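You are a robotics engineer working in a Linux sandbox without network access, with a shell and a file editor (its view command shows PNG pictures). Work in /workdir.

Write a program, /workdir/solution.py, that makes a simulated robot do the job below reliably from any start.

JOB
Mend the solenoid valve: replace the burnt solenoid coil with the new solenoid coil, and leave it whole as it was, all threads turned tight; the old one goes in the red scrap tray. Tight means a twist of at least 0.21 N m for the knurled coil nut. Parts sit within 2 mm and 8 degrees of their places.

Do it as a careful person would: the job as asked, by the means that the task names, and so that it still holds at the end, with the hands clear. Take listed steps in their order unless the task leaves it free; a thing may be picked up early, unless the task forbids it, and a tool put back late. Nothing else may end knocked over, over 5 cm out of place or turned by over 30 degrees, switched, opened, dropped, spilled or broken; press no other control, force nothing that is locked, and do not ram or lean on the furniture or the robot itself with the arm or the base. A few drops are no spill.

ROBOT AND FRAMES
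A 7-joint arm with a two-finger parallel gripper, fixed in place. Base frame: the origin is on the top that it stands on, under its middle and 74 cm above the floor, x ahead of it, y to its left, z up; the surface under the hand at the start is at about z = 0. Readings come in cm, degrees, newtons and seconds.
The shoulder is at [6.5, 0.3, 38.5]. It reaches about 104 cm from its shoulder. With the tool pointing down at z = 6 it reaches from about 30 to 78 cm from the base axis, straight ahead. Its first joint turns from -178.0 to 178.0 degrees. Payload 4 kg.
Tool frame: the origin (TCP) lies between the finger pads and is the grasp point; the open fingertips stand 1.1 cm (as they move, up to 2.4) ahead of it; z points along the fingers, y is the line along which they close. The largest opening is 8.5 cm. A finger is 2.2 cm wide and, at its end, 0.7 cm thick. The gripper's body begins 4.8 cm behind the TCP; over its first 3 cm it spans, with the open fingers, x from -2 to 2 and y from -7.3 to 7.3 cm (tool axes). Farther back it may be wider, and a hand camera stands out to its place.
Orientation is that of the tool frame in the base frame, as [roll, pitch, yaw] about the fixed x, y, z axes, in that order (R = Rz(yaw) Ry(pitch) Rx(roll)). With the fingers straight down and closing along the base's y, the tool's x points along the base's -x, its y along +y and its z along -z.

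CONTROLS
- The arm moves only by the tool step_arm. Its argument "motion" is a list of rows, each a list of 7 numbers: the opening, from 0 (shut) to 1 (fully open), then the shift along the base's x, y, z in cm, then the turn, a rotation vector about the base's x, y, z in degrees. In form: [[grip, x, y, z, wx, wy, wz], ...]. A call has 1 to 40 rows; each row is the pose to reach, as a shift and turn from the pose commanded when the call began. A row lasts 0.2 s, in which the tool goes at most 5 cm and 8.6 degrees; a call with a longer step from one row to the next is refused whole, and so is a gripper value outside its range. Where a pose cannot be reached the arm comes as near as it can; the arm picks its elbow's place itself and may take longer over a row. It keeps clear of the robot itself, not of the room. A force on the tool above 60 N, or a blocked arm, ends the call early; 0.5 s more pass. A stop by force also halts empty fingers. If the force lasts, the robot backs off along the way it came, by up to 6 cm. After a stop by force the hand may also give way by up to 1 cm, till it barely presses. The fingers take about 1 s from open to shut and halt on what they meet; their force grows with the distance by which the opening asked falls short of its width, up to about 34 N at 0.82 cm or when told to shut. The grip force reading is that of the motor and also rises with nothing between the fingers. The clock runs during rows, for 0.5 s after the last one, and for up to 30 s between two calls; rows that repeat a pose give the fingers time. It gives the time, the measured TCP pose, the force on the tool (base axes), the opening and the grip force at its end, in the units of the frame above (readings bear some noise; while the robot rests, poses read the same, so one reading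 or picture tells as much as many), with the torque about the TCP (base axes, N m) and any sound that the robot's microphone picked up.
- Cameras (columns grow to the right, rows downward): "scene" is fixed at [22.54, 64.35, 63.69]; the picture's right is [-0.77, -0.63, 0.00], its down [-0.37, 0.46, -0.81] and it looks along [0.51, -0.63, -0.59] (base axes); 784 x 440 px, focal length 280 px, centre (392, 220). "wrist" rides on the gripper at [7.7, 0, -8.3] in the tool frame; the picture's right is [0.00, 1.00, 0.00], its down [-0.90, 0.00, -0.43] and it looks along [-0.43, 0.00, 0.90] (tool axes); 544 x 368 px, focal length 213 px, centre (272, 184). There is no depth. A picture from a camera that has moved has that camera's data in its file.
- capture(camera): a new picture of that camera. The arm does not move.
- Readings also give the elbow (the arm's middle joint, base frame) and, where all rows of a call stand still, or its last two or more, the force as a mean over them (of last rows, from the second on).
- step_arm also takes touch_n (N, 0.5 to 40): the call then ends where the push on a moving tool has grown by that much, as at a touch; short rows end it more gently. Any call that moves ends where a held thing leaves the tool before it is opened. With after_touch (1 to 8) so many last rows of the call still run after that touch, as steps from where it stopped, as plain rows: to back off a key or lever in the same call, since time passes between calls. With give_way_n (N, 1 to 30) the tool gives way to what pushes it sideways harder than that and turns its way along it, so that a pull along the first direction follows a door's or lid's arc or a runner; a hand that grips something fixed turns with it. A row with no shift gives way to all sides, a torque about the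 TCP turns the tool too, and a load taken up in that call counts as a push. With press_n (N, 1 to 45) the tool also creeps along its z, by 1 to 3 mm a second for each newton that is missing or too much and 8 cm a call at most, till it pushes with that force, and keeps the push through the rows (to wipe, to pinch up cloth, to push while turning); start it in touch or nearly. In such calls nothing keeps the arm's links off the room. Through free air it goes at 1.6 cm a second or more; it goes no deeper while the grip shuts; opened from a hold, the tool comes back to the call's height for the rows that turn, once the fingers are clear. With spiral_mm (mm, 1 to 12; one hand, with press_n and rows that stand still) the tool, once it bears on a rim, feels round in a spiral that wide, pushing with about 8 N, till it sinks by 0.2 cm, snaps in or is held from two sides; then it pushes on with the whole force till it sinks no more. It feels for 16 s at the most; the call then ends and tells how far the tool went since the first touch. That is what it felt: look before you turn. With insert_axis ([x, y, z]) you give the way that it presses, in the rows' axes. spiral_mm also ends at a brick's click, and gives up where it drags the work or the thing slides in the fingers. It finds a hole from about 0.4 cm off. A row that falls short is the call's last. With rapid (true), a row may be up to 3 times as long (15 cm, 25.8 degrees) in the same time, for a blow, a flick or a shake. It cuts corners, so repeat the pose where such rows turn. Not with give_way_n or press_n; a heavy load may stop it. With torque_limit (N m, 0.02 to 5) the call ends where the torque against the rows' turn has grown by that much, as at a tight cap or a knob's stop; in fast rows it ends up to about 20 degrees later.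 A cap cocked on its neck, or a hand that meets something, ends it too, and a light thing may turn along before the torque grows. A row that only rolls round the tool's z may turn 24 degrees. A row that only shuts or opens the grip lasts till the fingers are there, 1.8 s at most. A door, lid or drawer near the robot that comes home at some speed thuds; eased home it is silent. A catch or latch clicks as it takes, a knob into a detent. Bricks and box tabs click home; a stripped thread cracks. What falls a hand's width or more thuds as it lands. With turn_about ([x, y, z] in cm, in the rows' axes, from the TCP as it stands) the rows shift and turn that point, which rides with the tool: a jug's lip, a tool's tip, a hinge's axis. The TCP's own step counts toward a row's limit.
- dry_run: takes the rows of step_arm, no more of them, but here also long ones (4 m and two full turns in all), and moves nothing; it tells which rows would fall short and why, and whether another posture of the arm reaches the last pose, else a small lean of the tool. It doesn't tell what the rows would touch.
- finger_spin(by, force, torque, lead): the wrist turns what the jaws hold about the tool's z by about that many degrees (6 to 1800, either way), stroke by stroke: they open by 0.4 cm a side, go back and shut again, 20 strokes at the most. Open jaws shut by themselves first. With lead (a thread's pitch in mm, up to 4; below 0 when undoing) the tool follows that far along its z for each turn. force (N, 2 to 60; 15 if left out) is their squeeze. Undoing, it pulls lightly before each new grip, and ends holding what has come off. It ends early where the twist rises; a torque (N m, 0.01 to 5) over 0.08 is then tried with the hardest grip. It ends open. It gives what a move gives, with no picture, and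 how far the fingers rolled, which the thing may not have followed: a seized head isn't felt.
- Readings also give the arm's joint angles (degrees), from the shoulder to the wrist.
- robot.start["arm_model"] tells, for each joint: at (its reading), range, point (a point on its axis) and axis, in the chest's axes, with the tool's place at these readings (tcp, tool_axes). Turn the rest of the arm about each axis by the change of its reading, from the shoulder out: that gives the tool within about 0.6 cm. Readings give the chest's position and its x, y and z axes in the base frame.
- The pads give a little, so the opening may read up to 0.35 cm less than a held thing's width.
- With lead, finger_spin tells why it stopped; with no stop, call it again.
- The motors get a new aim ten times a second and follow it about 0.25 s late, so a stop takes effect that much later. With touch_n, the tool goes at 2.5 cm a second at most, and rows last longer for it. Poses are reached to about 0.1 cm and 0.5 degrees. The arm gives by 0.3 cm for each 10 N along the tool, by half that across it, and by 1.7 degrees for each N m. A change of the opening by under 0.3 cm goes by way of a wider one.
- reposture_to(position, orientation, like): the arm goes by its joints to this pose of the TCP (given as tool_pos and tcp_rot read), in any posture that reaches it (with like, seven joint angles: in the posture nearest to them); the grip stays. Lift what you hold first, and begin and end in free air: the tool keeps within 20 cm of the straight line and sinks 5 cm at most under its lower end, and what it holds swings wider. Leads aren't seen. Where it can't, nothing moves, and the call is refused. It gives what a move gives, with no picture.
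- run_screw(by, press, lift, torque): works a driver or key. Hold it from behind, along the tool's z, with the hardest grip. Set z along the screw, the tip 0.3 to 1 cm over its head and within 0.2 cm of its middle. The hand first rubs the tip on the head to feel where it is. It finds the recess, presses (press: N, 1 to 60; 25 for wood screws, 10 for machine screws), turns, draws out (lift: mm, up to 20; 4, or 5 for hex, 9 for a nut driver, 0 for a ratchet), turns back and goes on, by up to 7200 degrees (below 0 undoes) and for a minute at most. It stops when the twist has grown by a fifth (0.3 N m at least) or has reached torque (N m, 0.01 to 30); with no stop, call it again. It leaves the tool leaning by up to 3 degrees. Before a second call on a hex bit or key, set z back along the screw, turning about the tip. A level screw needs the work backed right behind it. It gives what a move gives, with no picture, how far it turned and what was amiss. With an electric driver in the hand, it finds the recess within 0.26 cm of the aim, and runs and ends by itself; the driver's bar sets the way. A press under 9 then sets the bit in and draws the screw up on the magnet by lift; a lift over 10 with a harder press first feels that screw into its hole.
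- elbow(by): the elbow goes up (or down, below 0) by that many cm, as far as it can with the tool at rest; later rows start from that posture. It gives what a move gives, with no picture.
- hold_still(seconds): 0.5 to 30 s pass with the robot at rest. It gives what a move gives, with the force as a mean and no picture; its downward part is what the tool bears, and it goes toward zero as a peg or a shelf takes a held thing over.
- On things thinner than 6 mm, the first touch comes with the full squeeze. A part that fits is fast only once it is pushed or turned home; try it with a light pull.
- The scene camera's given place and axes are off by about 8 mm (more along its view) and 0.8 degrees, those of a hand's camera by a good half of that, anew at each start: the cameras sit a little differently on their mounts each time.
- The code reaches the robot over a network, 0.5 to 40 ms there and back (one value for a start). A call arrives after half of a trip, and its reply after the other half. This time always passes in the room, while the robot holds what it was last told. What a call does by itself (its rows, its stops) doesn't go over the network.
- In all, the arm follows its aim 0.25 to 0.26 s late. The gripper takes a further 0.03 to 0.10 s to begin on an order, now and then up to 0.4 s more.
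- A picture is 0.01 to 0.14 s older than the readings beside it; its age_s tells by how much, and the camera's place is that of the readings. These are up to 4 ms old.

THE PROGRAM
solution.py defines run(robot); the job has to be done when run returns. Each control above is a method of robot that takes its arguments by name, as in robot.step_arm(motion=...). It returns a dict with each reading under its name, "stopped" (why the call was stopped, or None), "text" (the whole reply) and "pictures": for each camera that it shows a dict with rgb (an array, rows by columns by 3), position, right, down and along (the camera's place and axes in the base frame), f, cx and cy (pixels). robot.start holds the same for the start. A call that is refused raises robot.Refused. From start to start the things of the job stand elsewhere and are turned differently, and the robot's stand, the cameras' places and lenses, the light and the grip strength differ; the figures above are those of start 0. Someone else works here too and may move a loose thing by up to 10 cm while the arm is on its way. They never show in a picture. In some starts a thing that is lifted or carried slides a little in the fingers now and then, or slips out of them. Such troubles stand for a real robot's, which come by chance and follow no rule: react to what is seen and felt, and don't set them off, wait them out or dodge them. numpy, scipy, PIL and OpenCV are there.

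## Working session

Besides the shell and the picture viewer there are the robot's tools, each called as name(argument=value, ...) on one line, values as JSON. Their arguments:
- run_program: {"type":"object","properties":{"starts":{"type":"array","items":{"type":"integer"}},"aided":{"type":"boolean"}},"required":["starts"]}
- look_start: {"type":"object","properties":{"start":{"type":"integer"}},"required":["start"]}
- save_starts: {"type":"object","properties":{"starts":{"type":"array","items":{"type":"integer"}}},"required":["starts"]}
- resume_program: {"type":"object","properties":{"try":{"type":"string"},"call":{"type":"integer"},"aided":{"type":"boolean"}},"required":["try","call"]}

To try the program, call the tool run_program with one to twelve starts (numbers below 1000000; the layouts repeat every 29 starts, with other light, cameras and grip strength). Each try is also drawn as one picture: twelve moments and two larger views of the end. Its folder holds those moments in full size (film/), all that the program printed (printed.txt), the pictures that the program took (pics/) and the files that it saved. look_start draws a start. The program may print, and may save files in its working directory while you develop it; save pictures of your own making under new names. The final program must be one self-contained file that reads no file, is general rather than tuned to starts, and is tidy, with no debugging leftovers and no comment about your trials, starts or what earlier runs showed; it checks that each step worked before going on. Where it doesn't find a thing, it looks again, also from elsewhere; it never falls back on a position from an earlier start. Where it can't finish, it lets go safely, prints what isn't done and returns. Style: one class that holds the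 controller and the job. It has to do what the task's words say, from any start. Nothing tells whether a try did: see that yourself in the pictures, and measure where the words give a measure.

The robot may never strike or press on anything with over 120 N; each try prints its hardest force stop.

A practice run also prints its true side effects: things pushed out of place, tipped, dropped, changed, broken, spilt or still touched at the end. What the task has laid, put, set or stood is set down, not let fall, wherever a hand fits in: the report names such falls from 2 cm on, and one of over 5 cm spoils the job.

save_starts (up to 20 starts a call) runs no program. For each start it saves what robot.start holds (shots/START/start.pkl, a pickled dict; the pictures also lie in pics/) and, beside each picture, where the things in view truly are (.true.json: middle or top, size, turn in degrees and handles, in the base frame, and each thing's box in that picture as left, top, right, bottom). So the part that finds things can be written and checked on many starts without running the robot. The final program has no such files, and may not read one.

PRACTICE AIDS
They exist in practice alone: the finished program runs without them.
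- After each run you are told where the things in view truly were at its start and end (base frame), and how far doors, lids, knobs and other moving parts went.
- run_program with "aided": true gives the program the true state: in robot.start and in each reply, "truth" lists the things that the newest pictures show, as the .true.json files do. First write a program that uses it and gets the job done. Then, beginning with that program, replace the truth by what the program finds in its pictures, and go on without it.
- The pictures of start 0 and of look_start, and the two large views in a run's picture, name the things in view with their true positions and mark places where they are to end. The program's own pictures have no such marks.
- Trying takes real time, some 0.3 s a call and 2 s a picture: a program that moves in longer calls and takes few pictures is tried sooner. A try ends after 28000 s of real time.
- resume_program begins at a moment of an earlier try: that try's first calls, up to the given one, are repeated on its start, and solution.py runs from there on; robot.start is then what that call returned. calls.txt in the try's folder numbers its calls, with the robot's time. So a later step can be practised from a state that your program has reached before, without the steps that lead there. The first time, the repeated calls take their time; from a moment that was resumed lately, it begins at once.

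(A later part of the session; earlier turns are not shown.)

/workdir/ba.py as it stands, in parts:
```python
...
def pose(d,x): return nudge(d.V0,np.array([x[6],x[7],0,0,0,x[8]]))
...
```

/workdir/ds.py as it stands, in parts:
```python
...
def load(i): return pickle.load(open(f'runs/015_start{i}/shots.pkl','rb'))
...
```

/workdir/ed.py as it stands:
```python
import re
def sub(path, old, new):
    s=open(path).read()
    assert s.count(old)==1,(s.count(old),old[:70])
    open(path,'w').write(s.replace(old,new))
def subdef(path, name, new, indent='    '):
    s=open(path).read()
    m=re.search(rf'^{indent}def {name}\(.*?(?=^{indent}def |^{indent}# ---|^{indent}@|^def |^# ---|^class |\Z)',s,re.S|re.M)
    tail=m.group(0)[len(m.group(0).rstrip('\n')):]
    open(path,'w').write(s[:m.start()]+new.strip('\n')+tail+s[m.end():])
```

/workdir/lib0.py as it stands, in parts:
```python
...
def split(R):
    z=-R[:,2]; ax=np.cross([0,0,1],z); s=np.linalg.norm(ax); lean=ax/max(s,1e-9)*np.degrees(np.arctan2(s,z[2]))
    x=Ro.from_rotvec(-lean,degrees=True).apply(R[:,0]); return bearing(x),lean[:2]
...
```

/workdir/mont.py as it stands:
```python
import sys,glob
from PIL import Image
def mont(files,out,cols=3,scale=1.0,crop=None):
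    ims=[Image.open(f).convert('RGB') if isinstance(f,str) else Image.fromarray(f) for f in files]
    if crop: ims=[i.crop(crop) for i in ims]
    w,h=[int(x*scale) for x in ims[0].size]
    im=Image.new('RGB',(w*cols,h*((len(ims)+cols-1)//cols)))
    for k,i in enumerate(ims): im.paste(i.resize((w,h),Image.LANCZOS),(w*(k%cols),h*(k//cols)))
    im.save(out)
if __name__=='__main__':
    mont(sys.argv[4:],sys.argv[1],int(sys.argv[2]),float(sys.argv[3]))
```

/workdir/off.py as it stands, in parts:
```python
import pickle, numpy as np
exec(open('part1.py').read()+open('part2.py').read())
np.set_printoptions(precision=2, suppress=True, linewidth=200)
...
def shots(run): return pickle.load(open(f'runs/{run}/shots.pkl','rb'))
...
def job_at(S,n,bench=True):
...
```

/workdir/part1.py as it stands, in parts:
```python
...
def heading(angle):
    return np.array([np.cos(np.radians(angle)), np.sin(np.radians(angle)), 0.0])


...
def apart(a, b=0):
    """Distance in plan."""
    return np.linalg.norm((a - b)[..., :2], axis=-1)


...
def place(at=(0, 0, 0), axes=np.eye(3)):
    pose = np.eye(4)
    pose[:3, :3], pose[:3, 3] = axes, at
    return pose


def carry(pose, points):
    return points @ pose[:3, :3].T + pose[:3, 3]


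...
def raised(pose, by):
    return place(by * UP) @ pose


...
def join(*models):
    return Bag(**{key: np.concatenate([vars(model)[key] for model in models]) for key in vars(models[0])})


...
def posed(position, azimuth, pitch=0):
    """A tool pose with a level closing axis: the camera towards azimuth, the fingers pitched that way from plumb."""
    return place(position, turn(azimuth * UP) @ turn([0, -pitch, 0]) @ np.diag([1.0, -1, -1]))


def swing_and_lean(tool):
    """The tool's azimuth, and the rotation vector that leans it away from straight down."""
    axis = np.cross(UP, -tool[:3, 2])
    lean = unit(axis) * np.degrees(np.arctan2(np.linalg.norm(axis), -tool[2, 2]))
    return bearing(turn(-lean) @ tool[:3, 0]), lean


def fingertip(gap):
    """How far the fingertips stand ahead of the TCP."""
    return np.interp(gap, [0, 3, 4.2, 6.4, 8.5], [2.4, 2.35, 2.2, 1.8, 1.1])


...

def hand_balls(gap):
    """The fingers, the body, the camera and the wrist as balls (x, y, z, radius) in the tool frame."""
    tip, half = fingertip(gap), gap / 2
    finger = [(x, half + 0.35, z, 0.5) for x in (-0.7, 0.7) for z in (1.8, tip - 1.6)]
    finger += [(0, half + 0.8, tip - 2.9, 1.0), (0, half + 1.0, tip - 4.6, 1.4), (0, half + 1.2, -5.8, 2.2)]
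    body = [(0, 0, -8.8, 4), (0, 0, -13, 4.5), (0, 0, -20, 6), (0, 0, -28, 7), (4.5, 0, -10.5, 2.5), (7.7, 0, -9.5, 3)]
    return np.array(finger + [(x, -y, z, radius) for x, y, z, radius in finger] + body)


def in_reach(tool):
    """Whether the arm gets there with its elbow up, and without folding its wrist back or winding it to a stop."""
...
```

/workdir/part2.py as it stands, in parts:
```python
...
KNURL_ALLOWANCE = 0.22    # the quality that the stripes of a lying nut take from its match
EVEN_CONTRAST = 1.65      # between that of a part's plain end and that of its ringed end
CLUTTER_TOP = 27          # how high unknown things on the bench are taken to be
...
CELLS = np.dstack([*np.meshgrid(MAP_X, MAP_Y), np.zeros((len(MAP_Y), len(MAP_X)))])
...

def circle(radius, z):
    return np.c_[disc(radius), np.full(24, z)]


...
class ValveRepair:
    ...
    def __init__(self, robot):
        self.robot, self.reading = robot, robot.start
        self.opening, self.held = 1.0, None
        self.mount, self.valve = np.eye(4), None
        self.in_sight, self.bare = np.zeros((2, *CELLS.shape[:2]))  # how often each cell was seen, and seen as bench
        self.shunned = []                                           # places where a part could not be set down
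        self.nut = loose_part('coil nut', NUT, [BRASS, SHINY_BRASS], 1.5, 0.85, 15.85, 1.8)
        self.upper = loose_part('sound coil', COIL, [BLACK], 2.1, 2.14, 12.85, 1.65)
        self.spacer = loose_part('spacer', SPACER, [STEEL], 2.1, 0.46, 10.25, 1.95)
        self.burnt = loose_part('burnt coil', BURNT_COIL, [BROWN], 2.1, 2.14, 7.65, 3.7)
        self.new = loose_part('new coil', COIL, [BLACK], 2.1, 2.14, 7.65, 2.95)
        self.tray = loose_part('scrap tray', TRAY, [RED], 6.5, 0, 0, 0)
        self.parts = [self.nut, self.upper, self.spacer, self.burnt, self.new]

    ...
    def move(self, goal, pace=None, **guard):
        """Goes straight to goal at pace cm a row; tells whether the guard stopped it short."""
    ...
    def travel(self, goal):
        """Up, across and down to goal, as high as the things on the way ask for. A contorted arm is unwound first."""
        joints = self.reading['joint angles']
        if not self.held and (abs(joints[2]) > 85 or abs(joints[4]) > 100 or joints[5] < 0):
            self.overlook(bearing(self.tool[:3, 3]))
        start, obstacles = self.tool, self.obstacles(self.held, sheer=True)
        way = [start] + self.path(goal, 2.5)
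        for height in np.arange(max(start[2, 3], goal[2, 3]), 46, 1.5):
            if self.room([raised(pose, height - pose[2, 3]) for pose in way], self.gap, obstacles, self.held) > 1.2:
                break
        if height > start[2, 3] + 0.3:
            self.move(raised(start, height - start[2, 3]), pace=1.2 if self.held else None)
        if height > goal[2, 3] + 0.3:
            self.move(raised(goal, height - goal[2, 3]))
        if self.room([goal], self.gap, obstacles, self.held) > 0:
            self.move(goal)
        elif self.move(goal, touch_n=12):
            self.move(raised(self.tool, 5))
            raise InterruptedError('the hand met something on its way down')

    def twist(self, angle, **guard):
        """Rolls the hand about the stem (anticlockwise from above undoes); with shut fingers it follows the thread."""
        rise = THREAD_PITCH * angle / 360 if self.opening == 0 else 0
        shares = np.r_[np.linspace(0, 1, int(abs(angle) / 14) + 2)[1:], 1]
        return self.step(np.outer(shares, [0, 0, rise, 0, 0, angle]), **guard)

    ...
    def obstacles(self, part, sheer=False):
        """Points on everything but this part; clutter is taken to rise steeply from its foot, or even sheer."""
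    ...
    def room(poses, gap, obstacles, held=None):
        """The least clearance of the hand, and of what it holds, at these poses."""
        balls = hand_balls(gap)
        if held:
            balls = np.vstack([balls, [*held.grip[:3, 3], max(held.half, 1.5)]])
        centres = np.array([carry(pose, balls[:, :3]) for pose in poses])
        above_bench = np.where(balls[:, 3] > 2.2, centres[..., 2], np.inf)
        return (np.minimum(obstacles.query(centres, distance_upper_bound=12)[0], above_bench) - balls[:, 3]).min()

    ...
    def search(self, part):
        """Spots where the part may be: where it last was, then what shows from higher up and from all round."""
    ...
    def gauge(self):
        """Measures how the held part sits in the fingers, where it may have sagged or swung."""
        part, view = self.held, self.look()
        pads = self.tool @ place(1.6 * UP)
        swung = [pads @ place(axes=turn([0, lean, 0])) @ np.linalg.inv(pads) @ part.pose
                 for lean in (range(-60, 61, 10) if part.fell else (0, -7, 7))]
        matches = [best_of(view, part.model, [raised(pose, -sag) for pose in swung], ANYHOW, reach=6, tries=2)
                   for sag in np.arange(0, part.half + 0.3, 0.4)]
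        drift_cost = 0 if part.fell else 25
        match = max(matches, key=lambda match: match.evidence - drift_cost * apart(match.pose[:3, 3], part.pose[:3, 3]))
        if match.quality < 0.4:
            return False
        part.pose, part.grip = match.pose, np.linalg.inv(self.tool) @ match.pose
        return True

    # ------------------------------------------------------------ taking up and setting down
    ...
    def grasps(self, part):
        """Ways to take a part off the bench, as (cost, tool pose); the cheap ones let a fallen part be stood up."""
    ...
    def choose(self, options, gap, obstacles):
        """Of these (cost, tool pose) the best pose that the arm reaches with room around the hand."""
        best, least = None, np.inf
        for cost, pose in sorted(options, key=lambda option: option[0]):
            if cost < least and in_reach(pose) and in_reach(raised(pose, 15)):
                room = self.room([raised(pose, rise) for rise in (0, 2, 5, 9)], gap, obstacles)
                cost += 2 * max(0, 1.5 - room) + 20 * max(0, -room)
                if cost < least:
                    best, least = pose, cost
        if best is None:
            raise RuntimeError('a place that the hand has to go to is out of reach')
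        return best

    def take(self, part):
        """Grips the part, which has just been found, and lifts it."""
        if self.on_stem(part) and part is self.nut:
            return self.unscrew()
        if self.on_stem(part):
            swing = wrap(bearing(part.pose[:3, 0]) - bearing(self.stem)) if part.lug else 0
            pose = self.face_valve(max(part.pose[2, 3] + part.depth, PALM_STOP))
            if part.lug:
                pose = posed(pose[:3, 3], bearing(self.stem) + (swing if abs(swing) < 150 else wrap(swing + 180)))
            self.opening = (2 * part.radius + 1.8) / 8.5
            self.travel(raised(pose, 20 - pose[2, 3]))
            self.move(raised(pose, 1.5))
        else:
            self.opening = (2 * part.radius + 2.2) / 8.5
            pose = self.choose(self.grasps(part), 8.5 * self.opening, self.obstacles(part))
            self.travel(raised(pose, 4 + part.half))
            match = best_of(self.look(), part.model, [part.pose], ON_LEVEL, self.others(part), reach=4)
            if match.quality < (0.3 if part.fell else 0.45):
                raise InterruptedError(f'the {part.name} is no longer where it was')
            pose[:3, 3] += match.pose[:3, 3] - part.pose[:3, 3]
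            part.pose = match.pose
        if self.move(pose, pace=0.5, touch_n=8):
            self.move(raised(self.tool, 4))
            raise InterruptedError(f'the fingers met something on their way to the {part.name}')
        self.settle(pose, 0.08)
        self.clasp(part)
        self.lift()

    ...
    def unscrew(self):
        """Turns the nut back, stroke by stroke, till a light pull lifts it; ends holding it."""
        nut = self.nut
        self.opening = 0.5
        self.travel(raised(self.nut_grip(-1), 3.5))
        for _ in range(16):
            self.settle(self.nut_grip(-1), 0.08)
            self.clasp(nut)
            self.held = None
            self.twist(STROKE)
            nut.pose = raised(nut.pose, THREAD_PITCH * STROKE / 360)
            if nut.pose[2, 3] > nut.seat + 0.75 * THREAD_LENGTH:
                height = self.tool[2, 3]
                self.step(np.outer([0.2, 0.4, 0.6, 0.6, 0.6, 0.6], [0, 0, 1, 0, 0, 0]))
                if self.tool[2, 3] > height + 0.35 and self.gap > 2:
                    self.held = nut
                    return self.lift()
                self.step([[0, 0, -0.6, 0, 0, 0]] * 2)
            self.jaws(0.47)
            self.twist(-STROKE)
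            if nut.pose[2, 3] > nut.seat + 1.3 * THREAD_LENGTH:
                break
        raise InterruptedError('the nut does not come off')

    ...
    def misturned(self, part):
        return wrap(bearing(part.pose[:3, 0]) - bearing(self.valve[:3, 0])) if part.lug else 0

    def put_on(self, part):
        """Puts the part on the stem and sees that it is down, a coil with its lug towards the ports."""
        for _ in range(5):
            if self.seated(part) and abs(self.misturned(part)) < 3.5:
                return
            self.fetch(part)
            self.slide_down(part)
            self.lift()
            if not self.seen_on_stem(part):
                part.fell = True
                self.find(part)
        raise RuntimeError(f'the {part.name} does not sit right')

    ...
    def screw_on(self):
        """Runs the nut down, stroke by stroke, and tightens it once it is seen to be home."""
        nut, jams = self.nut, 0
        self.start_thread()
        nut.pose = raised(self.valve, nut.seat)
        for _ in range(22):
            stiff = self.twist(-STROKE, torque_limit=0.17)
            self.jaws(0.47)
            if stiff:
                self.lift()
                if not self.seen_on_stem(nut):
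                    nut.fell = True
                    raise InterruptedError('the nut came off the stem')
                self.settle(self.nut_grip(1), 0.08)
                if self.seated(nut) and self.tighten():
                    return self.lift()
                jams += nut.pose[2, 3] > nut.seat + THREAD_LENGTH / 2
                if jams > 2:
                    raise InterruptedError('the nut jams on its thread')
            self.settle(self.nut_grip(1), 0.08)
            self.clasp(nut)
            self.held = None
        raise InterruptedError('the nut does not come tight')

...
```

```bash
cd /workdir; awk '/screw_on/{f=1} f' runs/037_start81/log.txt | grep -v -e sightings -e ' #[0-9]*$' | sed -e 's/  */ /g' -e 's/\[ /[/g' -e 's/ q\[.*//' | head -34 | cut -c1-150
```

```text
 445.8 screw_on() -> !!InterruptedError('the nut does not come tight') 
 445.8 fetch(coil nut) -> 
 445.8 find(coil nut) -> [33.06 37.17 0.85]y4t0
 445.8 close_look(coil nut,[32.96 37.06 0.82]) -> q1.01/c0.88@[33.06 37.17 0.85]y4t0 
 445.8 look_at([32.96 37.06 0.82],22) -> view [27.49 37. 21.96]y-0t180 F[0.1, 0.7, 0.0] T-0.02 g5.93 0.1
 448.1 take(coil nut) -> [33.03 37.16 5.76]y5t0
 448.1 choose() -> [33.06 37.17 2.65]y-0t180 
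 451.3 move() -> False [33.06 37.04 2.65]y-0t180 F[-0.4, 0.2, -0.4] T0.0 g5.2 0.1
 455.4 clasp(coil nut) -> [33.12 37.12 2.67]y-0t180 F[-0.7, 1.2, -0.7] T-0.01 g2.87 42.8
 456.9 move() -> False [33.07 37.17 7.58]y-0t180 F[-0.3, 0.6, -0.7] T-0.03 g2.87 42.9
 458.9 gauge() -> True [32.96 37.26 5.74]y2t1 grip [-0.1 -0.1 1.84]y-3t178 gap 2.87
 458.9 hover(coil nut) -> 
 458.9 move() -> False [33.08 37.17 21.37]y-0t180 F[-0.1, 0.6, -1.9] T-0.01 g2.87 42.9
 468.8 gauge() -> True [29.17 53.15 17.89]y172t2 grip [-0.23 0. 1.87]y-1t178 gap 2.87
 472.4 move() -> True [28.89 53.02 18.54]y171t180 F[1.0, -0.6, -2.5] T0.0 g2.87 42.5
 474.5 twist(-220) -> False [28.83 53.13 18.62]y-48t180 F[0.7, -0.5, 0.1] T0.0 g2.87 43.0
 486.2 clasp(coil nut) -> [29.1 53.02 17.63]y171t180 F[-0.4, 0.3, -0.1] T-0.01 g2.96 42.7
 487.5 twist(-220) -> False [29.03 53.1 17.64]y-49t180 F[-0.4, -1.7, 1.6] T-0.02 g2.92 42.7
 499.2 clasp(coil nut) -> [29.05 53.07 17.64]y171t180 F[0.3, -2.5, 1.1] T0.02 g3.02 43.0
 500.5 twist(-220) -> False [28.99 53.09 17.64]y-49t180 F[0.1, -2.4, -0.2] T0.02 g2.94 43.0
 512.2 clasp(coil nut) -> [29.07 53.06 17.65]y171t180 F[-0.3, 0.9, 0.6] T0.02 g2.99 42.6
 513.5 twist(-220) -> False [29.03 53.09 17.64]y-49t180 F[-3.4, -2.9, 4.5] T0.02 g2.99 43.3
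 526.7 clasp(coil nut) -> [29.04 53.04 17.66]y172t180 F[0.2, -2.2, -0.1] T0.01 g2.9 42.7
 528.0 twist(-220) -> False [29.03 53.05 17.66]y-49t180 F[-1.4, -3.5, 2.9] T-0.03 g2.9 42.7
 542.4 clasp(coil nut) -> [29.06 53.07 17.63]y171t180 F[0.3, -1.4, 0.7] T0.0 g2.98 43.1
 543.7 twist(-220) -> False [29.04 53.08 17.62]y-49t179 F[-1.1, -1.2, 2.5] T-0.03 g2.98 42.7
 557.6 clasp(coil nut) -> [29.13 53.06 17.67]y171t180 F[0.0, -1.0, -0.8] T0.03 g2.98 42.7
 559.0 twist(-220) -> False [29.02 53.08 17.69]y-49t180 F[-2.2, 0.1, 1.2] T-0.03 g2.98 42.3
 572.9 clasp(coil nut) -> [29.05 53.01 17.65]y171t180 F[-0.3, 0.2, 1.0] T0.03 g2.91 43.0
 574.2 twist(-220) -> False [29.08 53.01 17.64]y-49t180 F[0.3, -1.1, 3.3] T-0.02 g2.91 42.9
 585.9 clasp(coil nut) -> [29. 53.07 17.69]y171t180 F[-0.2, -2.5, 1.6] T-0.05 g2.95 42.8
 587.2 twist(-220) -> False [29.05 53.02 17.66]y-49t180 F[-0.2, -3.9, 3.8] T0.0 g2.95 42.6
 601.5 clasp(coil nut) -> [29.12 53.03 17.67]y171t180 F[0.2, 0.4, 0.2] T-0.01 g2.99 42.9
 602.9 twist(-220) -> False [29.04 53.04 17.68]y-49t180 F[-2.6, 0.9, 2.2] T0.01 g2.99 42.2
```

```bash
cd /workdir; cat > t34.py <<'E'
from off import *
import glob,re,collections
rows=collections.defaultdict(list)
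for run in sorted(glob.glob('runs/036_*')+glob.glob('runs/037_*')):
    L=open(run+'/log.txt').read().split('\n'); S=pickle.load(open(run+'/shots.pkl','rb'))
    for i,l in enumerate(L):
        m=re.match(r'\s*([\d.]+)\s+gauge\(\) -> True \[(.*?)\]y(-?\d+)t(\d+) grip \[(.*?)\]y(-?\d+)t(\d+) gap ([\d.]+)',l)
        if not m: continue
        n=int(L[i+1].split('#')[1]); x=S[n]; T=place(x['p'],x['R']); est=np.array(m.group(2).split(),float)
        if int(m.group(4))>10: continue
        tr=[t for t in x['truth'] if 'tilt' in t and np.linalg.norm(np.array(t['centre'])-est)<1.2]
        if not tr: continue
        t=tr[0]; c=np.array(t['centre'],float)
        if 'solenoid' in t['name']:
            c=c-0.47*heading(t['yaw']-90) if apart(c-0.47*heading(t['yaw']-90),est)<apart(c+0.47*heading(t['yaw']-90),est) else c+0.47*heading(t['yaw']-90)
        prior=min(x['poses'].values(),key=lambda p: 99 if p is None else np.linalg.norm(p[:3,3]-est))[:3,3]
        hover=apart(est,x['valve'][:3,3])<0.6 and 'hover' in ''.join(L[i-3:i])
        rows[t['name'],hover].append(np.r_[(est-c)@x['R'],(prior-c)@x['R'],int(m.group(4)),t['tilt']])
        if 'nut' in t['name'] and hover: print(run[5:],(est-c)@x['R'],(prior-c)@x['R'],'true grip',(c-x['p'])@x['R'],m.group(4),t['tilt'])
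for k,v in rows.items():
    v=np.array(v); print(k,len(v),'mean',v.mean(0),'\n   sd',v.std(0),'\n   max',np.abs(v).max(0))
E
python3 t34.py
```

```text
036_start69 [ 0.   -0.04  0.03] [-0.03  0.02  0.08] true grip [ 0.06 -0.01  1.75] 1 1
036_start70 [-0.02  0.04  0.04] [-0.07  0.09  0.11] true grip [ 0.08 -0.06  1.53] 2 0
036_start71 [-0.06  0.03  0.09] [-0.05  0.    0.04] true grip [0.05 0.04 1.84] 1 1
036_start72 [-0.09 -0.08  0.  ] [-0.1   0.01  0.  ] true grip [-0.02  0.02  1.91] 2 0
036_start73 [ 0.02 -0.06  0.02] [-0.11 -0.06  0.05] true grip [0.01 0.03 1.86] 1 0
036_start75 [-0.11  0.02 -0.03] [-0.04 -0.02  0.  ] true grip [-0.02  0.01  1.8 ] 2 0
036_start76 [-0.05 -0.03  0.09] [0.02 0.08 0.06] true grip [-0.09 -0.01  1.81] 0 0
036_start77 [-0.11  0.02  0.1 ] [-0.1   0.05  0.12] true grip [ 0.07 -0.01  1.82] 1 0
036_start78 [-0.12  0.01  0.08] [-0.01  0.03  0.01] true grip [-0.01  0.03  1.78] 1 0
036_start79 [ 0.03 -0.06  0.05] [-0.09 -0.02  0.16] true grip [-0.03  0.03  1.81] 2 1
036_start80 [-0.11  0.    0.19] [-0.16  0.1   0.09] true grip [ 0.07 -0.06  1.82] 1 0
037_start70 [-0.02 -0.03  0.06] [-0.13 -0.09  0.03] true grip [0.08 0.05 1.86] 2 0
037_start81 [-0.18 -0.02  0.11] [-0.05 -0.13  0.08] true grip [-0.05  0.03  1.76] 2 1
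037_start81 [-0.14  0.01  0.05] [-0.15 -0.01  0.03] true grip [0.09 0.05 1.94] 2 1
037_start82 [-0.1  -0.01  0.04] [-0.05 -0.04  0.11] true grip [-0.05  0.04  1.78] 1 0
037_start83 [-0.08  0.03  0.06] [-0.02 -0.02  0.07] true grip [-0.09 -0.01  1.8 ] 1 0
037_start84 [-0.14 -0.01  0.19] [-0.17 -0.04  0.12] true grip [0.05 0.05 1.77] 1 0
037_start85 [-0.03 -0.03  0.02] [ 0.02 -0.03 -0.  ] true grip [-0.05 -0.01  1.87] 1 1
037_start86 [-0.07 -0.03  0.11] [0.01 0.01 0.14] true grip [0.05 0.03 1.74] 1 0
037_start87 [-0.13  0.    0.09] [-0.07 -0.07  0.05] true grip [0.07 0.03 1.63] 0 0
037_start88 [-0.1   0.01  0.09] [-0.   -0.05  0.04] true grip [-0.    0.05  1.79] 1 0
037_start89 [ 0.03 -0.05  0.08] [-0.02 -0.05  0.09] true grip [0.01 0.05 1.75] 0 0
037_start90 [-0.12 -0.07  0.01] [-0.12 -0.01  0.01] true grip [0.05 0.01 1.92] 2 0
('knurled coil nut', False) 49 mean [-0.09  0.    0.08 -0.01  0.   -0.    1.02  0.  ] 
   sd [0.12 0.05 0.11 0.06 0.03 0.09 1.49 0.  ] 
   max [ 0.81  0.12  0.79  0.17  0.07  0.4  10.    0.  ]
('solenoid coil', False) 83 mean [-0.03  0.    0.01 -0.03 -0.    0.01  0.33  0.02] 
   sd [0.05 0.04 0.04 0.07 0.03 0.03 0.49 0.22] 
   max [0.14 0.1  0.1  0.16 0.08 0.07 2.   2.  ]
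('coil spacer', False) 49 mean [-0.02 -0.   -0.04 -0.01  0.   -0.01  0.53  0.  ] 
   sd [0.05 0.04 0.04 0.06 0.03 0.04 0.61 0.  ] 
   max [0.11 0.09 0.14 0.18 0.05 0.08 2.   0.  ]
('burnt solenoid coil', False) 24 mean [-0.04 -0.01 -0.01 -0.01 -0.    0.    0.38  0.25] 
   sd [0.05 0.05 0.04 0.06 0.03 0.03 0.63 0.6 ] 
   max [0.11 0.09 0.07 0.11 0.05 0.07 2.   2.  ]
('solenoid coil', True) 68 mean [-0.02 -0.   -0.   -0.02  0.   -0.    0.57  0.59] 
   sd [0.05 0.05 0.04 0.06 0.05 0.06 0.97 0.91] 
   max [0.2  0.13 0.18 0.14 0.14 0.28 5.   4.  ]
('coil spacer', True) 25 mean [-0.02 -0.01 -0.04 -0.03 -0.01 -0.03  0.68  0.16] 
   sd [0.05 0.04 0.04 0.05 0.04 0.03 0.55 0.37] 
   max [0.13 0.11 0.1  0.11 0.09 0.09 2.   1.  ]
('knurled coil nut', True) 23 mean [-0.07 -0.02  0.07 -0.06 -0.01  0.06  1.22  0.26] 
   sd [0.06 0.03 0.05 0.06 0.05 0.04 0.66 0.44] 
   max [0.18 0.08 0.19 0.17 0.13 0.16 2.   1.  ]
```

```bash
cd /workdir; cat > t35.py <<'E'
from off import *
import glob,re
for run in sorted(glob.glob('runs/036_*')+glob.glob('runs/037_*')+glob.glob('runs/027_*')):
    L=open(run+'/log.txt').read().split('\n'); S=pickle.load(open(run+'/shots.pkl','rb'))
    stem=S[-1]['valve'][:3,3]
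    for i,l in enumerate(L):
        if re.match(r'\s*[\d.]+ screw_on',l):
            j=next((k for k in range(i+1,len(L)) if re.match(r'\s*[\d.]+ [a-z]',L[k]) and L[k][7]!=' '),len(L))
            tw=[k for k in range(i,j) if 'twist(-220) ->' in L[k]]
            hv=[k for k in range(i,j) if 'hover(coil nut)' in L[k]]
            if not hv: continue
            tw=[k for k in tw if k>hv[-1]]
            if not tw: continue
            def P(k):
                m=re.search(r'\[(.*?)\]y(-?\d+)t(\d+) F\[(.*?)\] T([-\d.]+)',L[k]); return np.array(m.group(1).split(),float)-stem,m.group(3),m.group(4)
            a,b=P(tw[0]-1),P(tw[0])
            print(run[5:],'FAIL' if '!!' in l else 'ok  ',len(tw),a[0],a[2],'|',b[0],b[2],'|',''.join('S' if 'True' in L[k] else '.' for k in tw))
E
python3 t35.py
```

```text
027_start54 ok   10 [-0.01  0.01 18.6 ] 0.0, -0.4, 0.9 | [ 0.1  -0.08 18.51] 1.9, -2.3, -0.1 | .........S
027_start58 ok   10 [ 0.    0.04 18.57] 0.5, -0.4, 0.7 | [-0.03 -0.03 18.49] 0.8, -2.7, -0.7 | .........S
027_start59 ok   11 [-0.13  0.02 18.49] 0.6, 0.1, -4.3 | [-0.03  0.01 18.5 ] 1.7, -1.0, -3.3 | ..........S
027_start60 ok   10 [ 0.04 -0.05 18.52] 0.4, -0.3, 0.3 | [ 0.   -0.03 18.44] -0.3, -2.4, -2.7 | .........S
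027_start61 ok   11 [ 0.15 -0.06 18.59] 0.1, 0.4, -3.6 | [-0.01 -0.01 18.56] -2.3, -0.9, -5.2 | ..........S
027_start62 ok   10 [-0.03 -0.08 18.48] -0.3, 0.3, 0.8 | [-0.03 -0.02 18.4 ] 0.4, 0.9, -0.2 | .........S
027_start63 ok   10 [ 0.03 -0.07 18.54] -0.7, 0.1, -0.7 | [-0.02  0.03 18.44] -3.9, -0.8, -1.0 | .........S
027_start64 ok   10 [-0.07  0.01 18.59] 0.0, -0.3, -0.2 | [-0.07  0.05 18.5 ] 0.5, 0.4, -2.1 | .........S
027_start65 ok   10 [ 0.02  0.   18.5 ] 0.3, -1.2, 0.6 | [ 0.01  0.01 18.4 ] -0.1, -0.9, 0.1 | .........S
027_start66 ok   10 [-0.02 -0.03 18.58] -0.1, -0.2, 0.3 | [ 0.01 -0.06 18.47] 3.4, 1.3, -3.2 | .........S
027_start67 ok   10 [-0.06 -0.02 18.56] 0.6, -0.2, 0.8 | [-0.07  0.02 18.46] 2.1, 0.8, -3.0 | .........S
027_start68 ok   10 [-0.01  0.11 18.51] -0.6, 0.3, -0.2 | [ 0.02  0.02 18.4 ] 3.0, -2.7, -1.2 | .........S
036_start69 ok   10 [ 0.09 -0.04 18.49] -1.3, -0.1, 0.0 | [-0.05  0.09 18.4 ] -3.2, -0.3, 0.3 | .........S
036_start70 FAIL 22 [-0.76  0.15 18.63] -0.1, 1.0, -0.4 | [-0.74  0.17 18.63] -0.7, -0.4, 1.9 | ......................
036_start70 ok   10 [ 0.12 -0.11 18.27] 1.3, -0.2, 0.0 | [ 0.01 -0.02 18.16] -0.6, 1.5, -3.5 | .........S
036_start71 FAIL 22 [-0.67  0.05 18.57] -0.6, 0.9, -0.5 | [-0.71  0.05 18.57] 0.0, -0.2, 1.3 | ......................
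036_start71 ok   10 [ 0.01 -0.04 18.62] 0.5, 0.3, 1.3 | [-0.04 -0.01 18.53] 3.6, 2.3, -2.6 | .........S
036_start72 ok   10 [-0.06  0.03 18.6 ] 0.9, -0.4, 0.2 | [ 0.03 -0.01 18.53] 0.5, -0.7, -0.3 | .........S
036_start73 ok   10 [ 0.06 -0.04 18.56] 0.2, -0.4, 0.9 | [ 0.04 -0.02 18.47] 0.2, 0.0, 0.1 | .........S
036_start75 ok   10 [-0.11 -0.03 18.51] 1.0, 0.3, 0.5 | [-0.04 -0.03 18.43] 2.2, -1.1, -0.6 | .........S
036_start76 ok   10 [-0.08  0.07 18.55] 0.1, 0.0, 0.2 | [ 0.01 -0.04 18.49] 4.8, 0.0, -1.0 | .........S
036_start77 ok   10 [-0.09 -0.01 18.58] 0.8, -0.3, 1.4 | [ 0.05 -0.05 18.49] 3.8, 1.6, -2.4 | .........S
036_start78 ok   10 [-0.07 -0.   18.48] 0.8, -0.8, -0.1 | [ 0.06 -0.08 18.41] 3.4, 1.3, -0.7 | .........S
036_start79 ok   10 [ 0.05  0.   18.58] 0.4, -1.0, 0.9 | [-0.    0.03 18.49] -0.4, -2.6, 1.2 | .........S
036_start80 ok   11 [-0.01  0.06 18.57] -0.5, 0.4, -3.1 | [ 0.02  0.04 18.68] 2.5, -1.4, 0.0 | ..........S
037_start70 ok   10 [ 0.17 -0.11 18.54] 0.3, -2.0, 0.7 | [-0.    0.03 18.46] -1.2, 2.2, -3.3 | .........S
037_start81 FAIL 22 [-0.17 -0.05 18.54] 1.0, -0.6, -2.5 | [-0.23  0.06 18.62] 0.7, -0.5, 0.1 | ......................
037_start81 ok   10 [ 0.   -0.08 18.63] 0.2, -1.0, -0.2 | [-0.09 -0.04 18.55] -0.2, -0.7, -0.9 | .........S
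037_start82 ok   10 [ 0.02  0.06 18.56] 0.0, 0.5, -2.6 | [-0.03  0.05 18.47] -2.5, -1.8, -2.8 | .........S
037_start83 ok   10 [-0.15  0.01 18.57] -0.1, 0.2, -2.2 | [-0.03 -0.07 18.51] 2.9, -4.5, -4.6 | .........S
037_start84 ok   10 [-0.01 -0.01 18.51] -0.2, 0.6, -0.8 | [-0.01 -0.05 18.43] -1.8, -1.3, -0.5 | .........S
037_start85 ok   10 [ 0.05  0.09 18.57] 1.1, -0.3, -0.3 | [ 0.06 -0.02 18.48] 1.4, -1.4, -0.5 | .........S
037_start86 ok   10 [ 0.03  0.03 18.49] 0.9, 0.6, 0.1 | [-0.05  0.09 18.42] -1.4, 1.9, -3.5 | .........S
037_start87 ok   10 [-0.05  0.03 18.36] -0.4, -0.7, 0.7 | [-0.08  0.02 18.29] 3.0, -4.8, -0.8 | .........S
037_start88 ok   10 [-0.11  0.06 18.55] 3.0, 0.0, -3.2 | [-0.06 -0.04 18.47] 2.4, -3.4, -2.3 | .........S
037_start89 ok   10 [ 0.07  0.   18.48] -0.1, -0.3, 0.6 | [-0.02  0.06 18.42] -1.7, -4.2, -2.5 | .........S
037_start90 ok   10 [ 0.    0.06 18.64] 0.0, 0.3, 0.8 | [ 0.    0.04 18.54] 1.2, -1.2, -0.4 | .........S
```

```bash
cd /workdir; cat > t36.py <<'E'
import glob,re,collections
C=collections.Counter()
for run in sorted(glob.glob('runs/036_*')+glob.glob('runs/037_*')+glob.glob('runs/027_*')):
    L=open(run+'/log.txt').read().split('\n')
    for i,l in enumerate(L):
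        m=re.match(r'\s*[\d.]+ ( *)slide_down\((.*?)\)',l)
        if not m: continue
        d=len(m.group(1)); n=0; F=''
        for k in range(i+1,len(L)):
            mm=re.match(r'\s*[\d.]+ ( *)(\S+)',L[k])
            if not mm or len(mm.group(1))<=d: break
            n+=mm.group(2).startswith('hover')
            if 'move() -> True' in L[k]: F+=' '+re.search(r'\[(.*?)\]',L[k]).group(1).split()[2]
        C[m.group(2),n]+=1
        if n>1: print(run[5:],m.group(2),n,F,'!!' in l)
print(C)
E
python3 t36.py; grep -n "gauge\|#" runs/037_start86/log.txt | sed -n '/318.8/,/430/p' | head -5; python3 - <<'E'
import pickle,numpy as np
S=pickle.load(open('/workdir/runs/037_start86/shots.pkl','rb'))
print(S[-1]['valve'][:3,3])
for x in S:
    if 320<x['t']<430: print(round(x['t']),[(t['centre'],t['yaw'],t['tilt']) for t in x['truth'] if t['name']=='solenoid coil' and t['centre'][2]>6])
print([(t['name'],t['centre']) for t in S[-1]['truth'] if 'nut' in t['name']])
E
```

```text
036_start70 new coil 3  15.24 19.87 False
036_start72 new coil 3  13.22 19.87 False
036_start76 sound coil 2  18.5 14.53 False
037_start70 new coil 3  19.9 15.84 False
037_start82 sound coil 3  18.53 18.56 14.51 False
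037_start83 new coil 2  19.81 False
037_start83 spacer 2  17.2 12.27 False
037_start86 new coil 6  16.15 13.96 15.71 20.65 16.18 19.18 True
037_start86 sound coil 2  16.45 14.48 False
Counter({('new coil', 1): 37, ('spacer', 1): 37, ('sound coil', 1): 34, ('new coil', 3): 3, ('sound coil', 2): 2, ('sound coil', 3): 1, ('new coil', 2): 1, ('spacer', 2): 1, ('new coil', 6): 1})
171: 318.8   gauge() -> True [52.27 17.57  7.14]y-91t1 grip [ 0.02 -0.04  2.91]y-8t179 gap 4.11
172: 318.8    #29
176: 324.5    gauge() -> True [43.75 23.97 19.19]y-45t0 grip [0.02 0.01 2.89]y-9t179 gap 4.11
177: 324.5     #30
182: 344.6   #31
[ 4.38748539e+01  2.39972419e+01 -1.77635684e-15]
324 [([44.1, 23.7, 19.2], 46.0, 0)]
345 [([44.2, 23.8, 7.7], 48.0, 0)]
346 [([44.2, 23.8, 7.7], 48.0, 0)]
357 [([44.2, 23.8, 19.6], 48.0, 0)]
359 [([44.2, 23.7, 19.4], 45.0, 1)]
373 [([44.2, 23.6, 19.3], 45.0, 2)]
391 [([44.1, 23.7, 19.3], 45.0, 3)]
405 [([44.2, 23.8, 19.3], 45.0, 0)]
418 [([44.2, 23.8, 19.2], 45.0, 0)]
[('knurled coil nut', [43.8, 24.1, 15.8])]
```

```bash
cd /workdir; cp part1.py part1_v4.py; cp part2.py part2_v4.py; cat > e11.py <<'E'
from ed import *
subdef('part1.py','hand_balls','''
def hand_balls(gap):
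    """The fingers, the body and what stands out from it, and the wrist as balls (x, y, z, radius) in the tool frame."""
    tip, half = fingertip(gap), gap / 2
    side = [(x, half + 0.35, z, 0.5) for x in (-0.7, 0.7) for z in (1.8, tip - 1.6)]
    side += [(0, half + 0.8, tip - 2.9, 1.0), (0, half + 1.0, tip - 4.6, 1.4), (0, half + 1.2, -5.8, 2.2),
             (-4.9, 1.6, -9.3, 2.2), (6.5, 2.2, -16.3, 2.8)]
    body = [(0, 0, -8.8, 4), (0, 0, -13, 4.5), (0, 0, -20, 6), (0, 0, -28, 7), (4.5, 0, -10.5, 2.5), (7.7, 0, -9.5, 3)]
    return np.array(side + [(x, -y, z, radius) for x, y, z, radius in side] + body)
''',indent='')
sub('part2.py','''        self.shunned = []                                           # places where a part could not be set down
''','''        self.shunned = []                                           # places where a part could not be set down
        self.blocked = []                                           # tool poses on the way to which the hand was stopped
''')
sub('part2.py','''                cost += 2 * max(0, 1.5 - room) + 20 * max(0, -room)
''','''                cost += 2 * max(0, 1.5 - room) + 20 * max(0, -room)
                cost += sum(15 * max(0, 1 - unlikeness(pose, other) / 6) for other in self.blocked)
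''')
sub('part2.py','''def circle(radius, z):''','''def unlikeness(tool, other):
    """How far the fingers or the corners of the hand's body are apart in these two poses."""
    corners = np.array([[0, 0, 0], [5, 0, -9], [-5, 0, -9]])
    return np.linalg.norm(carry(tool, corners) - carry(other, corners), axis=1).max()


def circle(radius, z):''')
sub('part2.py','''        if self.move(pose, pace=0.5, touch_n=8):
            self.move''','''        if self.move(pose, pace=0.5, touch_n=8):
            self.blocked.append(pose)
            self.move''')
sub('part2.py','''        elif self.move(goal, touch_n=12):
            self.move''','''        elif self.move(goal, touch_n=12):
            self.blocked.append(raised(goal, -4))
            self.move''')
sub('part2.py','''        if match.quality < 0.4:
            return False
''','''        if match.quality < 0.4:
            return False
        if part is self.nut and apart(match.pose[:3, 3], part.pose[:3, 3]) < KNURL_BLUR:
            match.pose[:2, 3] = part.pose[:2, 3]
''')
sub('part2.py','''EVEN_CONTRAST =''','''KNURL_BLUR = 0.3          # the least shift of the nut in the fingers that a picture tells reliably
EVEN_CONTRAST =''')
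sub('part2.py','abs(self.misturned(part)) < 3.5','abs(self.misturned(part)) < 4.5')
sub('part2.py','for _ in range(22):','for _ in range(16):')
E
python3 e11.py; awk 'length>120{print FILENAME": "FNR}' part1.py part2.py; cat part1.py part2.py dev.py > solution.py
cat > t37.py <<'E'
from off import *
S=shots('037_start91')
job,v=job_at(S,41); job.nut.fell=True
ob=job.obstacles(job.nut)
print(job.room([posed(np.array([48.26,-22.65,5.7]),-135)],5.2,ob))
for k in range(6):
    p=job.choose(job.grasps(job.nut),5.2,ob); print(p[:3,3],swing_and_lean(p),job.room([raised(p,r) for r in (0,2,5,9)],5.2,ob)); job.blocked.append(p)
E
python3 t37.py
```

```text
part2.py: 73
-1.2281358332551569
[ 48.26 -22.65   2.65] (-175.16262152684075, array([ 0., -0.,  0.])) 0.21491768277853485
[ 48.26 -22.65   2.65] (14.837378473159244, array([ 0., -0.,  0.])) 0.4948787891183356
[ 47.76 -23.14   2.88] (44.83737847315925, array([ 25.38, -25.53,   0.  ])) 1.5960898237125551
[ 48.26 -22.65   2.65] (104.83737847315923, array([ 0., -0.,  0.])) -0.29612787474846636
[ 47.87 -22.54   2.89] (-15.162621526840754, array([ -5.23, -19.3 ,   0.  ])) 0.4387090775197183
[ 48.26 -22.65   2.65] (-55.162621526840745, array([ 0., -0.,  0.])) -0.31550299824447803
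```

```bash
cd /workdir; python3 - <<'E'
from ed import *
sub('part2.py','''        self.in_sight, self.bare = np.zeros((2, *CELLS.shape[:2]))  # how often each cell was seen, and seen as bench
        self.shunned = []                                           # places where a part could not be set down
        self.blocked = []                                           # tool poses on the way to which the hand was stopped
''','''        self.in_sight, self.bare = np.zeros((2, *CELLS.shape[:2]))  # how often each cell was seen, and seen as bench
        self.shunned = []                                           # places where a part could not be set down
        self.blocked = []                                           # tool poses that something kept the hand from
''')
E
awk 'length>120{print FILENAME": "FNR}' part1.py part2.py; cat part1.py part2.py dev.py > solution.py
```

```text
(no output)
```

run_program(starts=[91,92,93,94,95,96,97,98,99,100,101,102], aided=true)

```text
start 91: the program ran to its end; ended at 614 s after 303 calls; force stops 0; side effects: none; picture: runs/038_start91/film.png
truly, at the start (base frame, cm): solenoid coil middle [43.3, -1.5, 2.2], turned 29.0 degrees; coil spacer middle [52.3, -15.6, 10.3], turned -45.0 degrees; solenoid coil middle [52.0, -15.9, 12.8], turned -45.0 degrees; knurled coil nut middle [52.3, -15.6, 15.8], turned -45.0 degrees; burnt solenoid coil middle [52.0, -15.9, 7.7], turned -45.0 degrees; red scrap tray top [73.5, -32.5, 0.4], turned -45.0 degrees
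truly, at the end (base frame, cm): solenoid coil middle [52.0, -15.9, 7.7], turned -44.0 degrees; coil spacer middle [52.3, -15.6, 10.2], turned -46.0 degrees; solenoid coil middle [52.0, -15.9, 12.8], turned -45.0 degrees; knurled coil nut middle [52.3, -15.6, 15.8], turned 35.0 degrees; burnt solenoid coil middle [73.9, -32.8, 2.6], turned 69.0 degrees; red scrap tray top [73.5, -32.5, 0.4], turned -45.0 degrees; leaflet middle [68.5, 4.3, 13.3], turned -52.0 degrees; scrap tray middle [73.5, -32.5, 1.5], turned -45.0 degrees
real 547 troubles []

start 92: the program ran to its end; ended at 634 s after 307 calls; force stops 0; side effects: none; picture: runs/038_start92/film.png
truly, at the start (base frame, cm): solenoid coil middle [55.3, 17.7, 2.2], turned 156.0 degrees; coil spacer middle [48.0, 26.0, 10.3], turned 0.0 degrees; solenoid coil middle [48.0, 25.5, 12.8], turned 0.0 degrees; knurled coil nut middle [48.0, 26.0, 15.8], turned 0.0 degrees; burnt solenoid coil middle [48.0, 25.5, 7.7], turned 0.0 degrees; red scrap tray top [75.0, 29.0, 0.4], turned 0.0 degrees
truly, at the end (base frame, cm): solenoid coil middle [47.9, 25.5, 7.7], turned -3.0 degrees; coil spacer middle [48.0, 26.0, 10.2], turned -1.0 degrees; solenoid coil middle [48.0, 25.5, 12.8], turned -1.0 degrees; knurled coil nut middle [48.0, 26.0, 15.8], turned 81.0 degrees; burnt solenoid coil middle [75.2, 29.1, 2.6], turned 112.0 degrees; red scrap tray top [75.0, 29.0, 0.4], turned 0.0 degrees; scrap tray middle [75.0, 29.0, 1.5], turned 0.0 degrees; leaflet middle [51.8, 59.7, 13.3], turned -17.0 degrees
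real 543 troubles []

start 93: the program ran to its end; ended at 658 s after 335 calls; force stops 0; side effects: none; picture: runs/038_start93/film.png
truly, at the start (base frame, cm): solenoid coil middle [42.3, -2.6, 2.2], turned -14.0 degrees; coil spacer middle [52.3, -15.6, 10.3], turned -45.0 degrees; solenoid coil middle [52.0, -15.9, 12.8], turned -45.0 degrees; knurled coil nut middle [52.3, -15.6, 15.8], turned -45.0 degrees; burnt solenoid coil middle [52.0, -15.9, 7.7], turned -45.0 degrees; red scrap tray top [73.5, -32.5, 0.4], turned -45.0 degrees; leaflet middle [62.0, 4.9, 13.3], turned -56.0 degrees
truly, at the end (base frame, cm): solenoid coil middle [52.0, -15.9, 7.7], turned -44.0 degrees; coil spacer middle [52.3, -15.6, 10.2], turned -45.0 degrees; solenoid coil middle [52.0, -15.9, 12.8], turned -45.0 degrees; knurled coil nut middle [52.3, -15.6, 15.8], turned 123.0 degrees; burnt solenoid coil middle [73.5, -32.4, 2.6], turned 67.0 degrees; red scrap tray top [73.5, -32.5, 0.4], turned -45.0 degrees; leaflet middle [62.0, 4.9, 13.3], turned -56.0 degrees; scrap tray middle [73.5, -32.5, 1.5], turned -45.0 degrees
real 548 troubles ['coil nut slipped out of', 'sound coil slipped out ']

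start 94: the program ran to its end; ended at 628 s after 314 calls; force stops 0; side effects: none; picture: runs/038_start94/film.png
truly, at the start (base frame, cm): solenoid coil middle [37.9, 30.0, 2.2], turned 99.0 degrees; solenoid coil middle [34.5, 48.0, 12.8], turned 90.0 degrees; knurled coil nut middle [34.0, 48.0, 15.8], turned 90.0 degrees; burnt solenoid coil middle [34.5, 48.0, 7.7], turned 90.0 degrees; red scrap tray top [31.0, 75.0, 0.4], turned 90.0 degrees
truly, at the end (base frame, cm): solenoid coil middle [34.5, 48.0, 7.7], turned 90.0 degrees; solenoid coil middle [34.4, 48.0, 12.8], turned 90.0 degrees; knurled coil nut middle [34.0, 48.0, 15.8], turned 163.0 degrees; burnt solenoid coil middle [30.6, 74.6, 2.6], turned 160.0 degrees; red scrap tray top [31.0, 75.0, 0.4], turned 90.0 degrees; leaflet middle [12.7, 49.0, 13.3], turned 93.0 degrees; scrap tray middle [31.0, 75.0, 1.5], turned 90.0 degrees
real 560 troubles []

start 95: the program ran to its end; ended at 613 s after 312 calls; force stops 0; side effects: none; picture: runs/038_start95/film.png
truly, at the start (base frame, cm): solenoid coil middle [27.8, 41.9, 2.2], turned 100.0 degrees; coil spacer middle [19.0, 53.0, 10.3], turned 90.0 degrees; solenoid coil middle [19.5, 53.0, 12.8], turned 90.0 degrees; knurled coil nut middle [19.0, 53.0, 15.8], turned 90.0 degrees; burnt solenoid coil middle [19.5, 53.0, 7.7], turned 90.0 degrees; red scrap tray top [16.0, 80.0, 0.4], turned 90.0 degrees
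truly, at the end (base frame, cm): solenoid coil middle [19.4, 53.1, 7.7], turned 94.0 degrees; solenoid coil middle [19.5, 53.0, 12.8], turned 90.0 degrees; knurled coil nut middle [19.0, 53.0, 15.8], turned -180.0 degrees; burnt solenoid coil middle [16.3, 80.0, 2.6], turned 170.0 degrees; red scrap tray top [16.0, 80.0, 0.4], turned 90.0 degrees; scrap tray middle [16.0, 80.0, 1.5], turned 90.0 degrees; leaflet middle [-15.7, 45.5, 13.3], turned 79.0 degrees
real 520 troubles []

start 96: the program ran to its end; ended at 709 s after 356 calls; force stops 0; side effects: none; picture: runs/038_start96/film.png
truly, at the start (base frame, cm): solenoid coil middle [16.9, 70.4, 2.2], turned 99.0 degrees; solenoid coil middle [25.5, 52.0, 12.8], turned -90.0 degrees; knurled coil nut middle [26.0, 52.0, 15.8], turned -90.0 degrees; burnt solenoid coil middle [25.5, 52.0, 7.7], turned -90.0 degrees; red scrap tray top [29.0, 25.0, 0.4], turned -90.0 degrees; scrap tray middle [29.0, 25.0, 1.5], turned -90.0 degrees
truly, at the end (base frame, cm): solenoid coil middle [25.5, 52.0, 7.7], turned -90.0 degrees; solenoid coil middle [25.5, 52.0, 12.8], turned -90.0 degrees; knurled coil nut middle [26.0, 52.0, 15.8], turned -6.0 degrees; burnt solenoid coil middle [29.3, 25.3, 2.6], turned 130.0 degrees; red scrap tray top [29.0, 25.0, 0.4], turned -90.0 degrees; leaflet middle [56.3, 61.5, 13.3], turned -85.0 degrees; scrap tray middle [29.0, 25.0, 1.5], turned -90.0 degrees
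real 578 troubles []

start 97: the program ran to its end; ended at 849 s after 430 calls; force stops 0; side effects: none; picture: runs/038_start97/film.png
truly, at the start (base frame, cm): solenoid coil middle [61.3, 37.5, 2.2], turned -143.0 degrees; coil spacer middle [55.2, 18.4, 10.3], turned -135.0 degrees; solenoid coil middle [54.8, 18.7, 12.8], turned -135.0 degrees; knurled coil nut middle [55.2, 18.4, 15.8], turned -135.0 degrees; burnt solenoid coil middle [54.8, 18.7, 7.7], turned -135.0 degrees; red scrap tray top [38.2, -2.8, 0.4], turned -135.0 degrees; scrap tray middle [38.2, -2.8, 1.5], turned -135.0 degrees
truly, at the end (base frame, cm): solenoid coil middle [54.8, 18.7, 7.7], turned -135.0 degrees; coil spacer middle [55.1, 18.4, 10.2], turned -135.0 degrees; solenoid coil middle [54.8, 18.8, 12.8], turned -138.0 degrees; knurled coil nut middle [55.2, 18.4, 15.8], turned 142.0 degrees; burnt solenoid coil middle [38.7, -2.7, 2.6], turned 88.0 degrees; red scrap tray top [38.2, -2.8, 0.4], turned -135.0 degrees; leaflet middle [84.9, 6.3, 13.3], turned -139.0 degrees; scrap tray middle [38.2, -2.8, 1.5], turned -135.0 degrees
real 668 troubles ['sound coil slipped out ', 'coil nut slipped out of']

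start 98: the program ran to its end; ended at 655 s after 333 calls; force stops 0; side effects: none; picture: runs/038_start98/film.png
truly, at the start (base frame, cm): solenoid coil middle [44.4, 23.7, 2.2], turned 145.0 degrees; coil spacer middle [36.8, 31.1, 10.3], turned 45.0 degrees; solenoid coil middle [37.1, 30.8, 12.8], turned 45.0 degrees; knurled coil nut middle [36.8, 31.1, 15.8], turned 45.0 degrees; burnt solenoid coil middle [37.1, 30.8, 7.7], turned 45.0 degrees; red scrap tray top [53.7, 52.3, 0.4], turned 45.0 degrees
truly, at the end (base frame, cm): solenoid coil middle [37.1, 30.8, 7.7], turned 45.0 degrees; coil spacer middle [36.8, 31.2, 10.2], turned 45.0 degrees; solenoid coil middle [37.1, 30.8, 12.8], turned 44.0 degrees; knurled coil nut middle [36.8, 31.1, 15.8], turned 129.0 degrees; burnt solenoid coil middle [53.8, 52.4, 2.6], turned 134.0 degrees; red scrap tray top [53.7, 52.3, 0.4], turned 45.0 degrees; scrap tray middle [53.7, 52.3, 1.5], turned 45.0 degrees; leaflet middle [10.4, 54.0, 13.3], turned 47.0 degrees
real 570 troubles ['new coil is no longer w']

start 99: the program ran to its end; ended at 632 s after 320 calls; force stops 0; side effects: none; picture: runs/038_start99/film.png
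truly, at the start (base frame, cm): solenoid coil middle [42.3, 30.5, 2.2], turned -25.0 degrees; coil spacer middle [34.0, 38.0, 10.3], turned 90.0 degrees; solenoid coil middle [34.5, 38.0, 12.8], turned 90.0 degrees; knurled coil nut middle [34.0, 38.0, 15.8], turned 90.0 degrees; burnt solenoid coil middle [34.5, 38.0, 7.7], turned 90.0 degrees; red scrap tray top [31.0, 65.0, 0.4], turned 90.0 degrees
truly, at the end (base frame, cm): solenoid coil middle [34.5, 38.0, 7.7], turned 90.0 degrees; coil spacer middle [34.0, 38.0, 10.2], turned 90.0 degrees; solenoid coil middle [34.5, 38.0, 12.8], turned 90.0 degrees; knurled coil nut middle [34.0, 38.0, 15.8], turned 179.0 degrees; burnt solenoid coil middle [31.1, 65.2, 2.6], turned 155.0 degrees; red scrap tray top [31.0, 65.0, 0.4], turned 90.0 degrees; leaflet middle [4.8, 44.3, 13.3], turned 100.0 degrees; scrap tray middle [31.0, 65.0, 1.5], turned 90.0 degrees
real 525 troubles []

start 100: the program ran to its end; ended at 639 s after 327 calls; force stops 0; side effects: none; picture: runs/038_start100/film.png
truly, at the start (base frame, cm): solenoid coil middle [28.6, 41.2, 2.2], turned 108.0 degrees; coil spacer middle [29.0, 53.0, 10.3], turned 90.0 degrees; solenoid coil middle [29.5, 53.0, 12.8], turned 90.0 degrees; knurled coil nut middle [29.0, 53.0, 15.8], turned 90.0 degrees; burnt solenoid coil middle [29.5, 53.0, 7.7], turned 90.0 degrees; red scrap tray top [26.0, 80.0, 0.4], turned 90.0 degrees; leaflet middle [2.9, 48.7, 13.3], turned 78.0 degrees
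truly, at the end (base frame, cm): solenoid coil middle [29.5, 53.0, 7.7], turned 90.0 degrees; coil spacer middle [29.1, 53.0, 10.2], turned 90.0 degrees; solenoid coil middle [29.5, 53.0, 12.8], turned 90.0 degrees; knurled coil nut middle [29.0, 53.0, 15.8], turned 171.0 degrees; burnt solenoid coil middle [25.7, 79.7, 2.6], turned 162.0 degrees; red scrap tray top [26.0, 80.0, 0.4], turned 90.0 degrees; leaflet middle [2.9, 48.7, 13.3], turned 78.0 degrees; scrap tray middle [26.0, 80.0, 1.5], turned 90.0 degrees
real 545 troubles []

start 101: the program ran to its end; ended at 624 s after 315 calls; force stops 0; side effects: none; picture: runs/038_start101/film.png
truly, at the start (base frame, cm): solenoid coil middle [34.7, 40.4, 2.2], turned -69.0 degrees; coil spacer middle [19.0, 53.0, 10.3], turned 90.0 degrees; solenoid coil middle [19.5, 53.0, 12.8], turned 90.0 degrees; knurled coil nut middle [19.0, 53.0, 15.8], turned 90.0 degrees; burnt solenoid coil middle [19.5, 53.0, 7.7], turned 90.0 degrees; red scrap tray top [16.0, 80.0, 0.4], turned 90.0 degrees; leaflet middle [-8.7, 45.7, 13.3], turned 84.0 degrees
truly, at the end (base frame, cm): solenoid coil middle [19.5, 53.0, 7.7], turned 91.0 degrees; solenoid coil middle [19.5, 53.0, 12.8], turned 90.0 degrees; knurled coil nut middle [19.0, 53.0, 15.8], turned 179.0 degrees; burnt solenoid coil middle [15.9, 80.3, 2.6], turned 168.0 degrees; red scrap tray top [16.0, 80.0, 0.4], turned 90.0 degrees; leaflet middle [-8.7, 45.7, 13.3], turned 84.0 degrees; scrap tray middle [16.0, 80.0, 1.5], turned 90.0 degrees
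real 534 troubles []

start 102: the program ran to its end; ended at 725 s after 373 calls; force stops 0; side effects: none; picture: runs/038_start102/film.png
truly, at the start (base frame, cm): solenoid coil middle [36.8, 34.9, 2.2], turned 21.0 degrees; coil spacer middle [29.0, 53.0, 10.3], turned 90.0 degrees; solenoid coil middle [29.5, 53.0, 12.8], turned 90.0 degrees; knurled coil nut middle [29.0, 53.0, 15.8], turned 90.0 degrees; burnt solenoid coil middle [29.5, 53.0, 7.7], turned 90.0 degrees
truly, at the end (base frame, cm): solenoid coil middle [29.5, 53.0, 7.7], turned 89.0 degrees; solenoid coil middle [29.5, 53.0, 12.8], turned 88.0 degrees; knurled coil nut middle [29.0, 53.0, 15.8], turned 172.0 degrees; burnt solenoid coil middle [26.0, 79.6, 2.6], turned 164.0 degrees; red scrap tray top [26.0, 80.0, 0.4], turned 90.0 degrees; leaflet middle [3.6, 52.1, 13.3], turned 103.0 degrees; scrap tray middle [26.0, 80.0, 1.5], turned 90.0 degrees
real 638 troubles ['new coil slipped out of']
```

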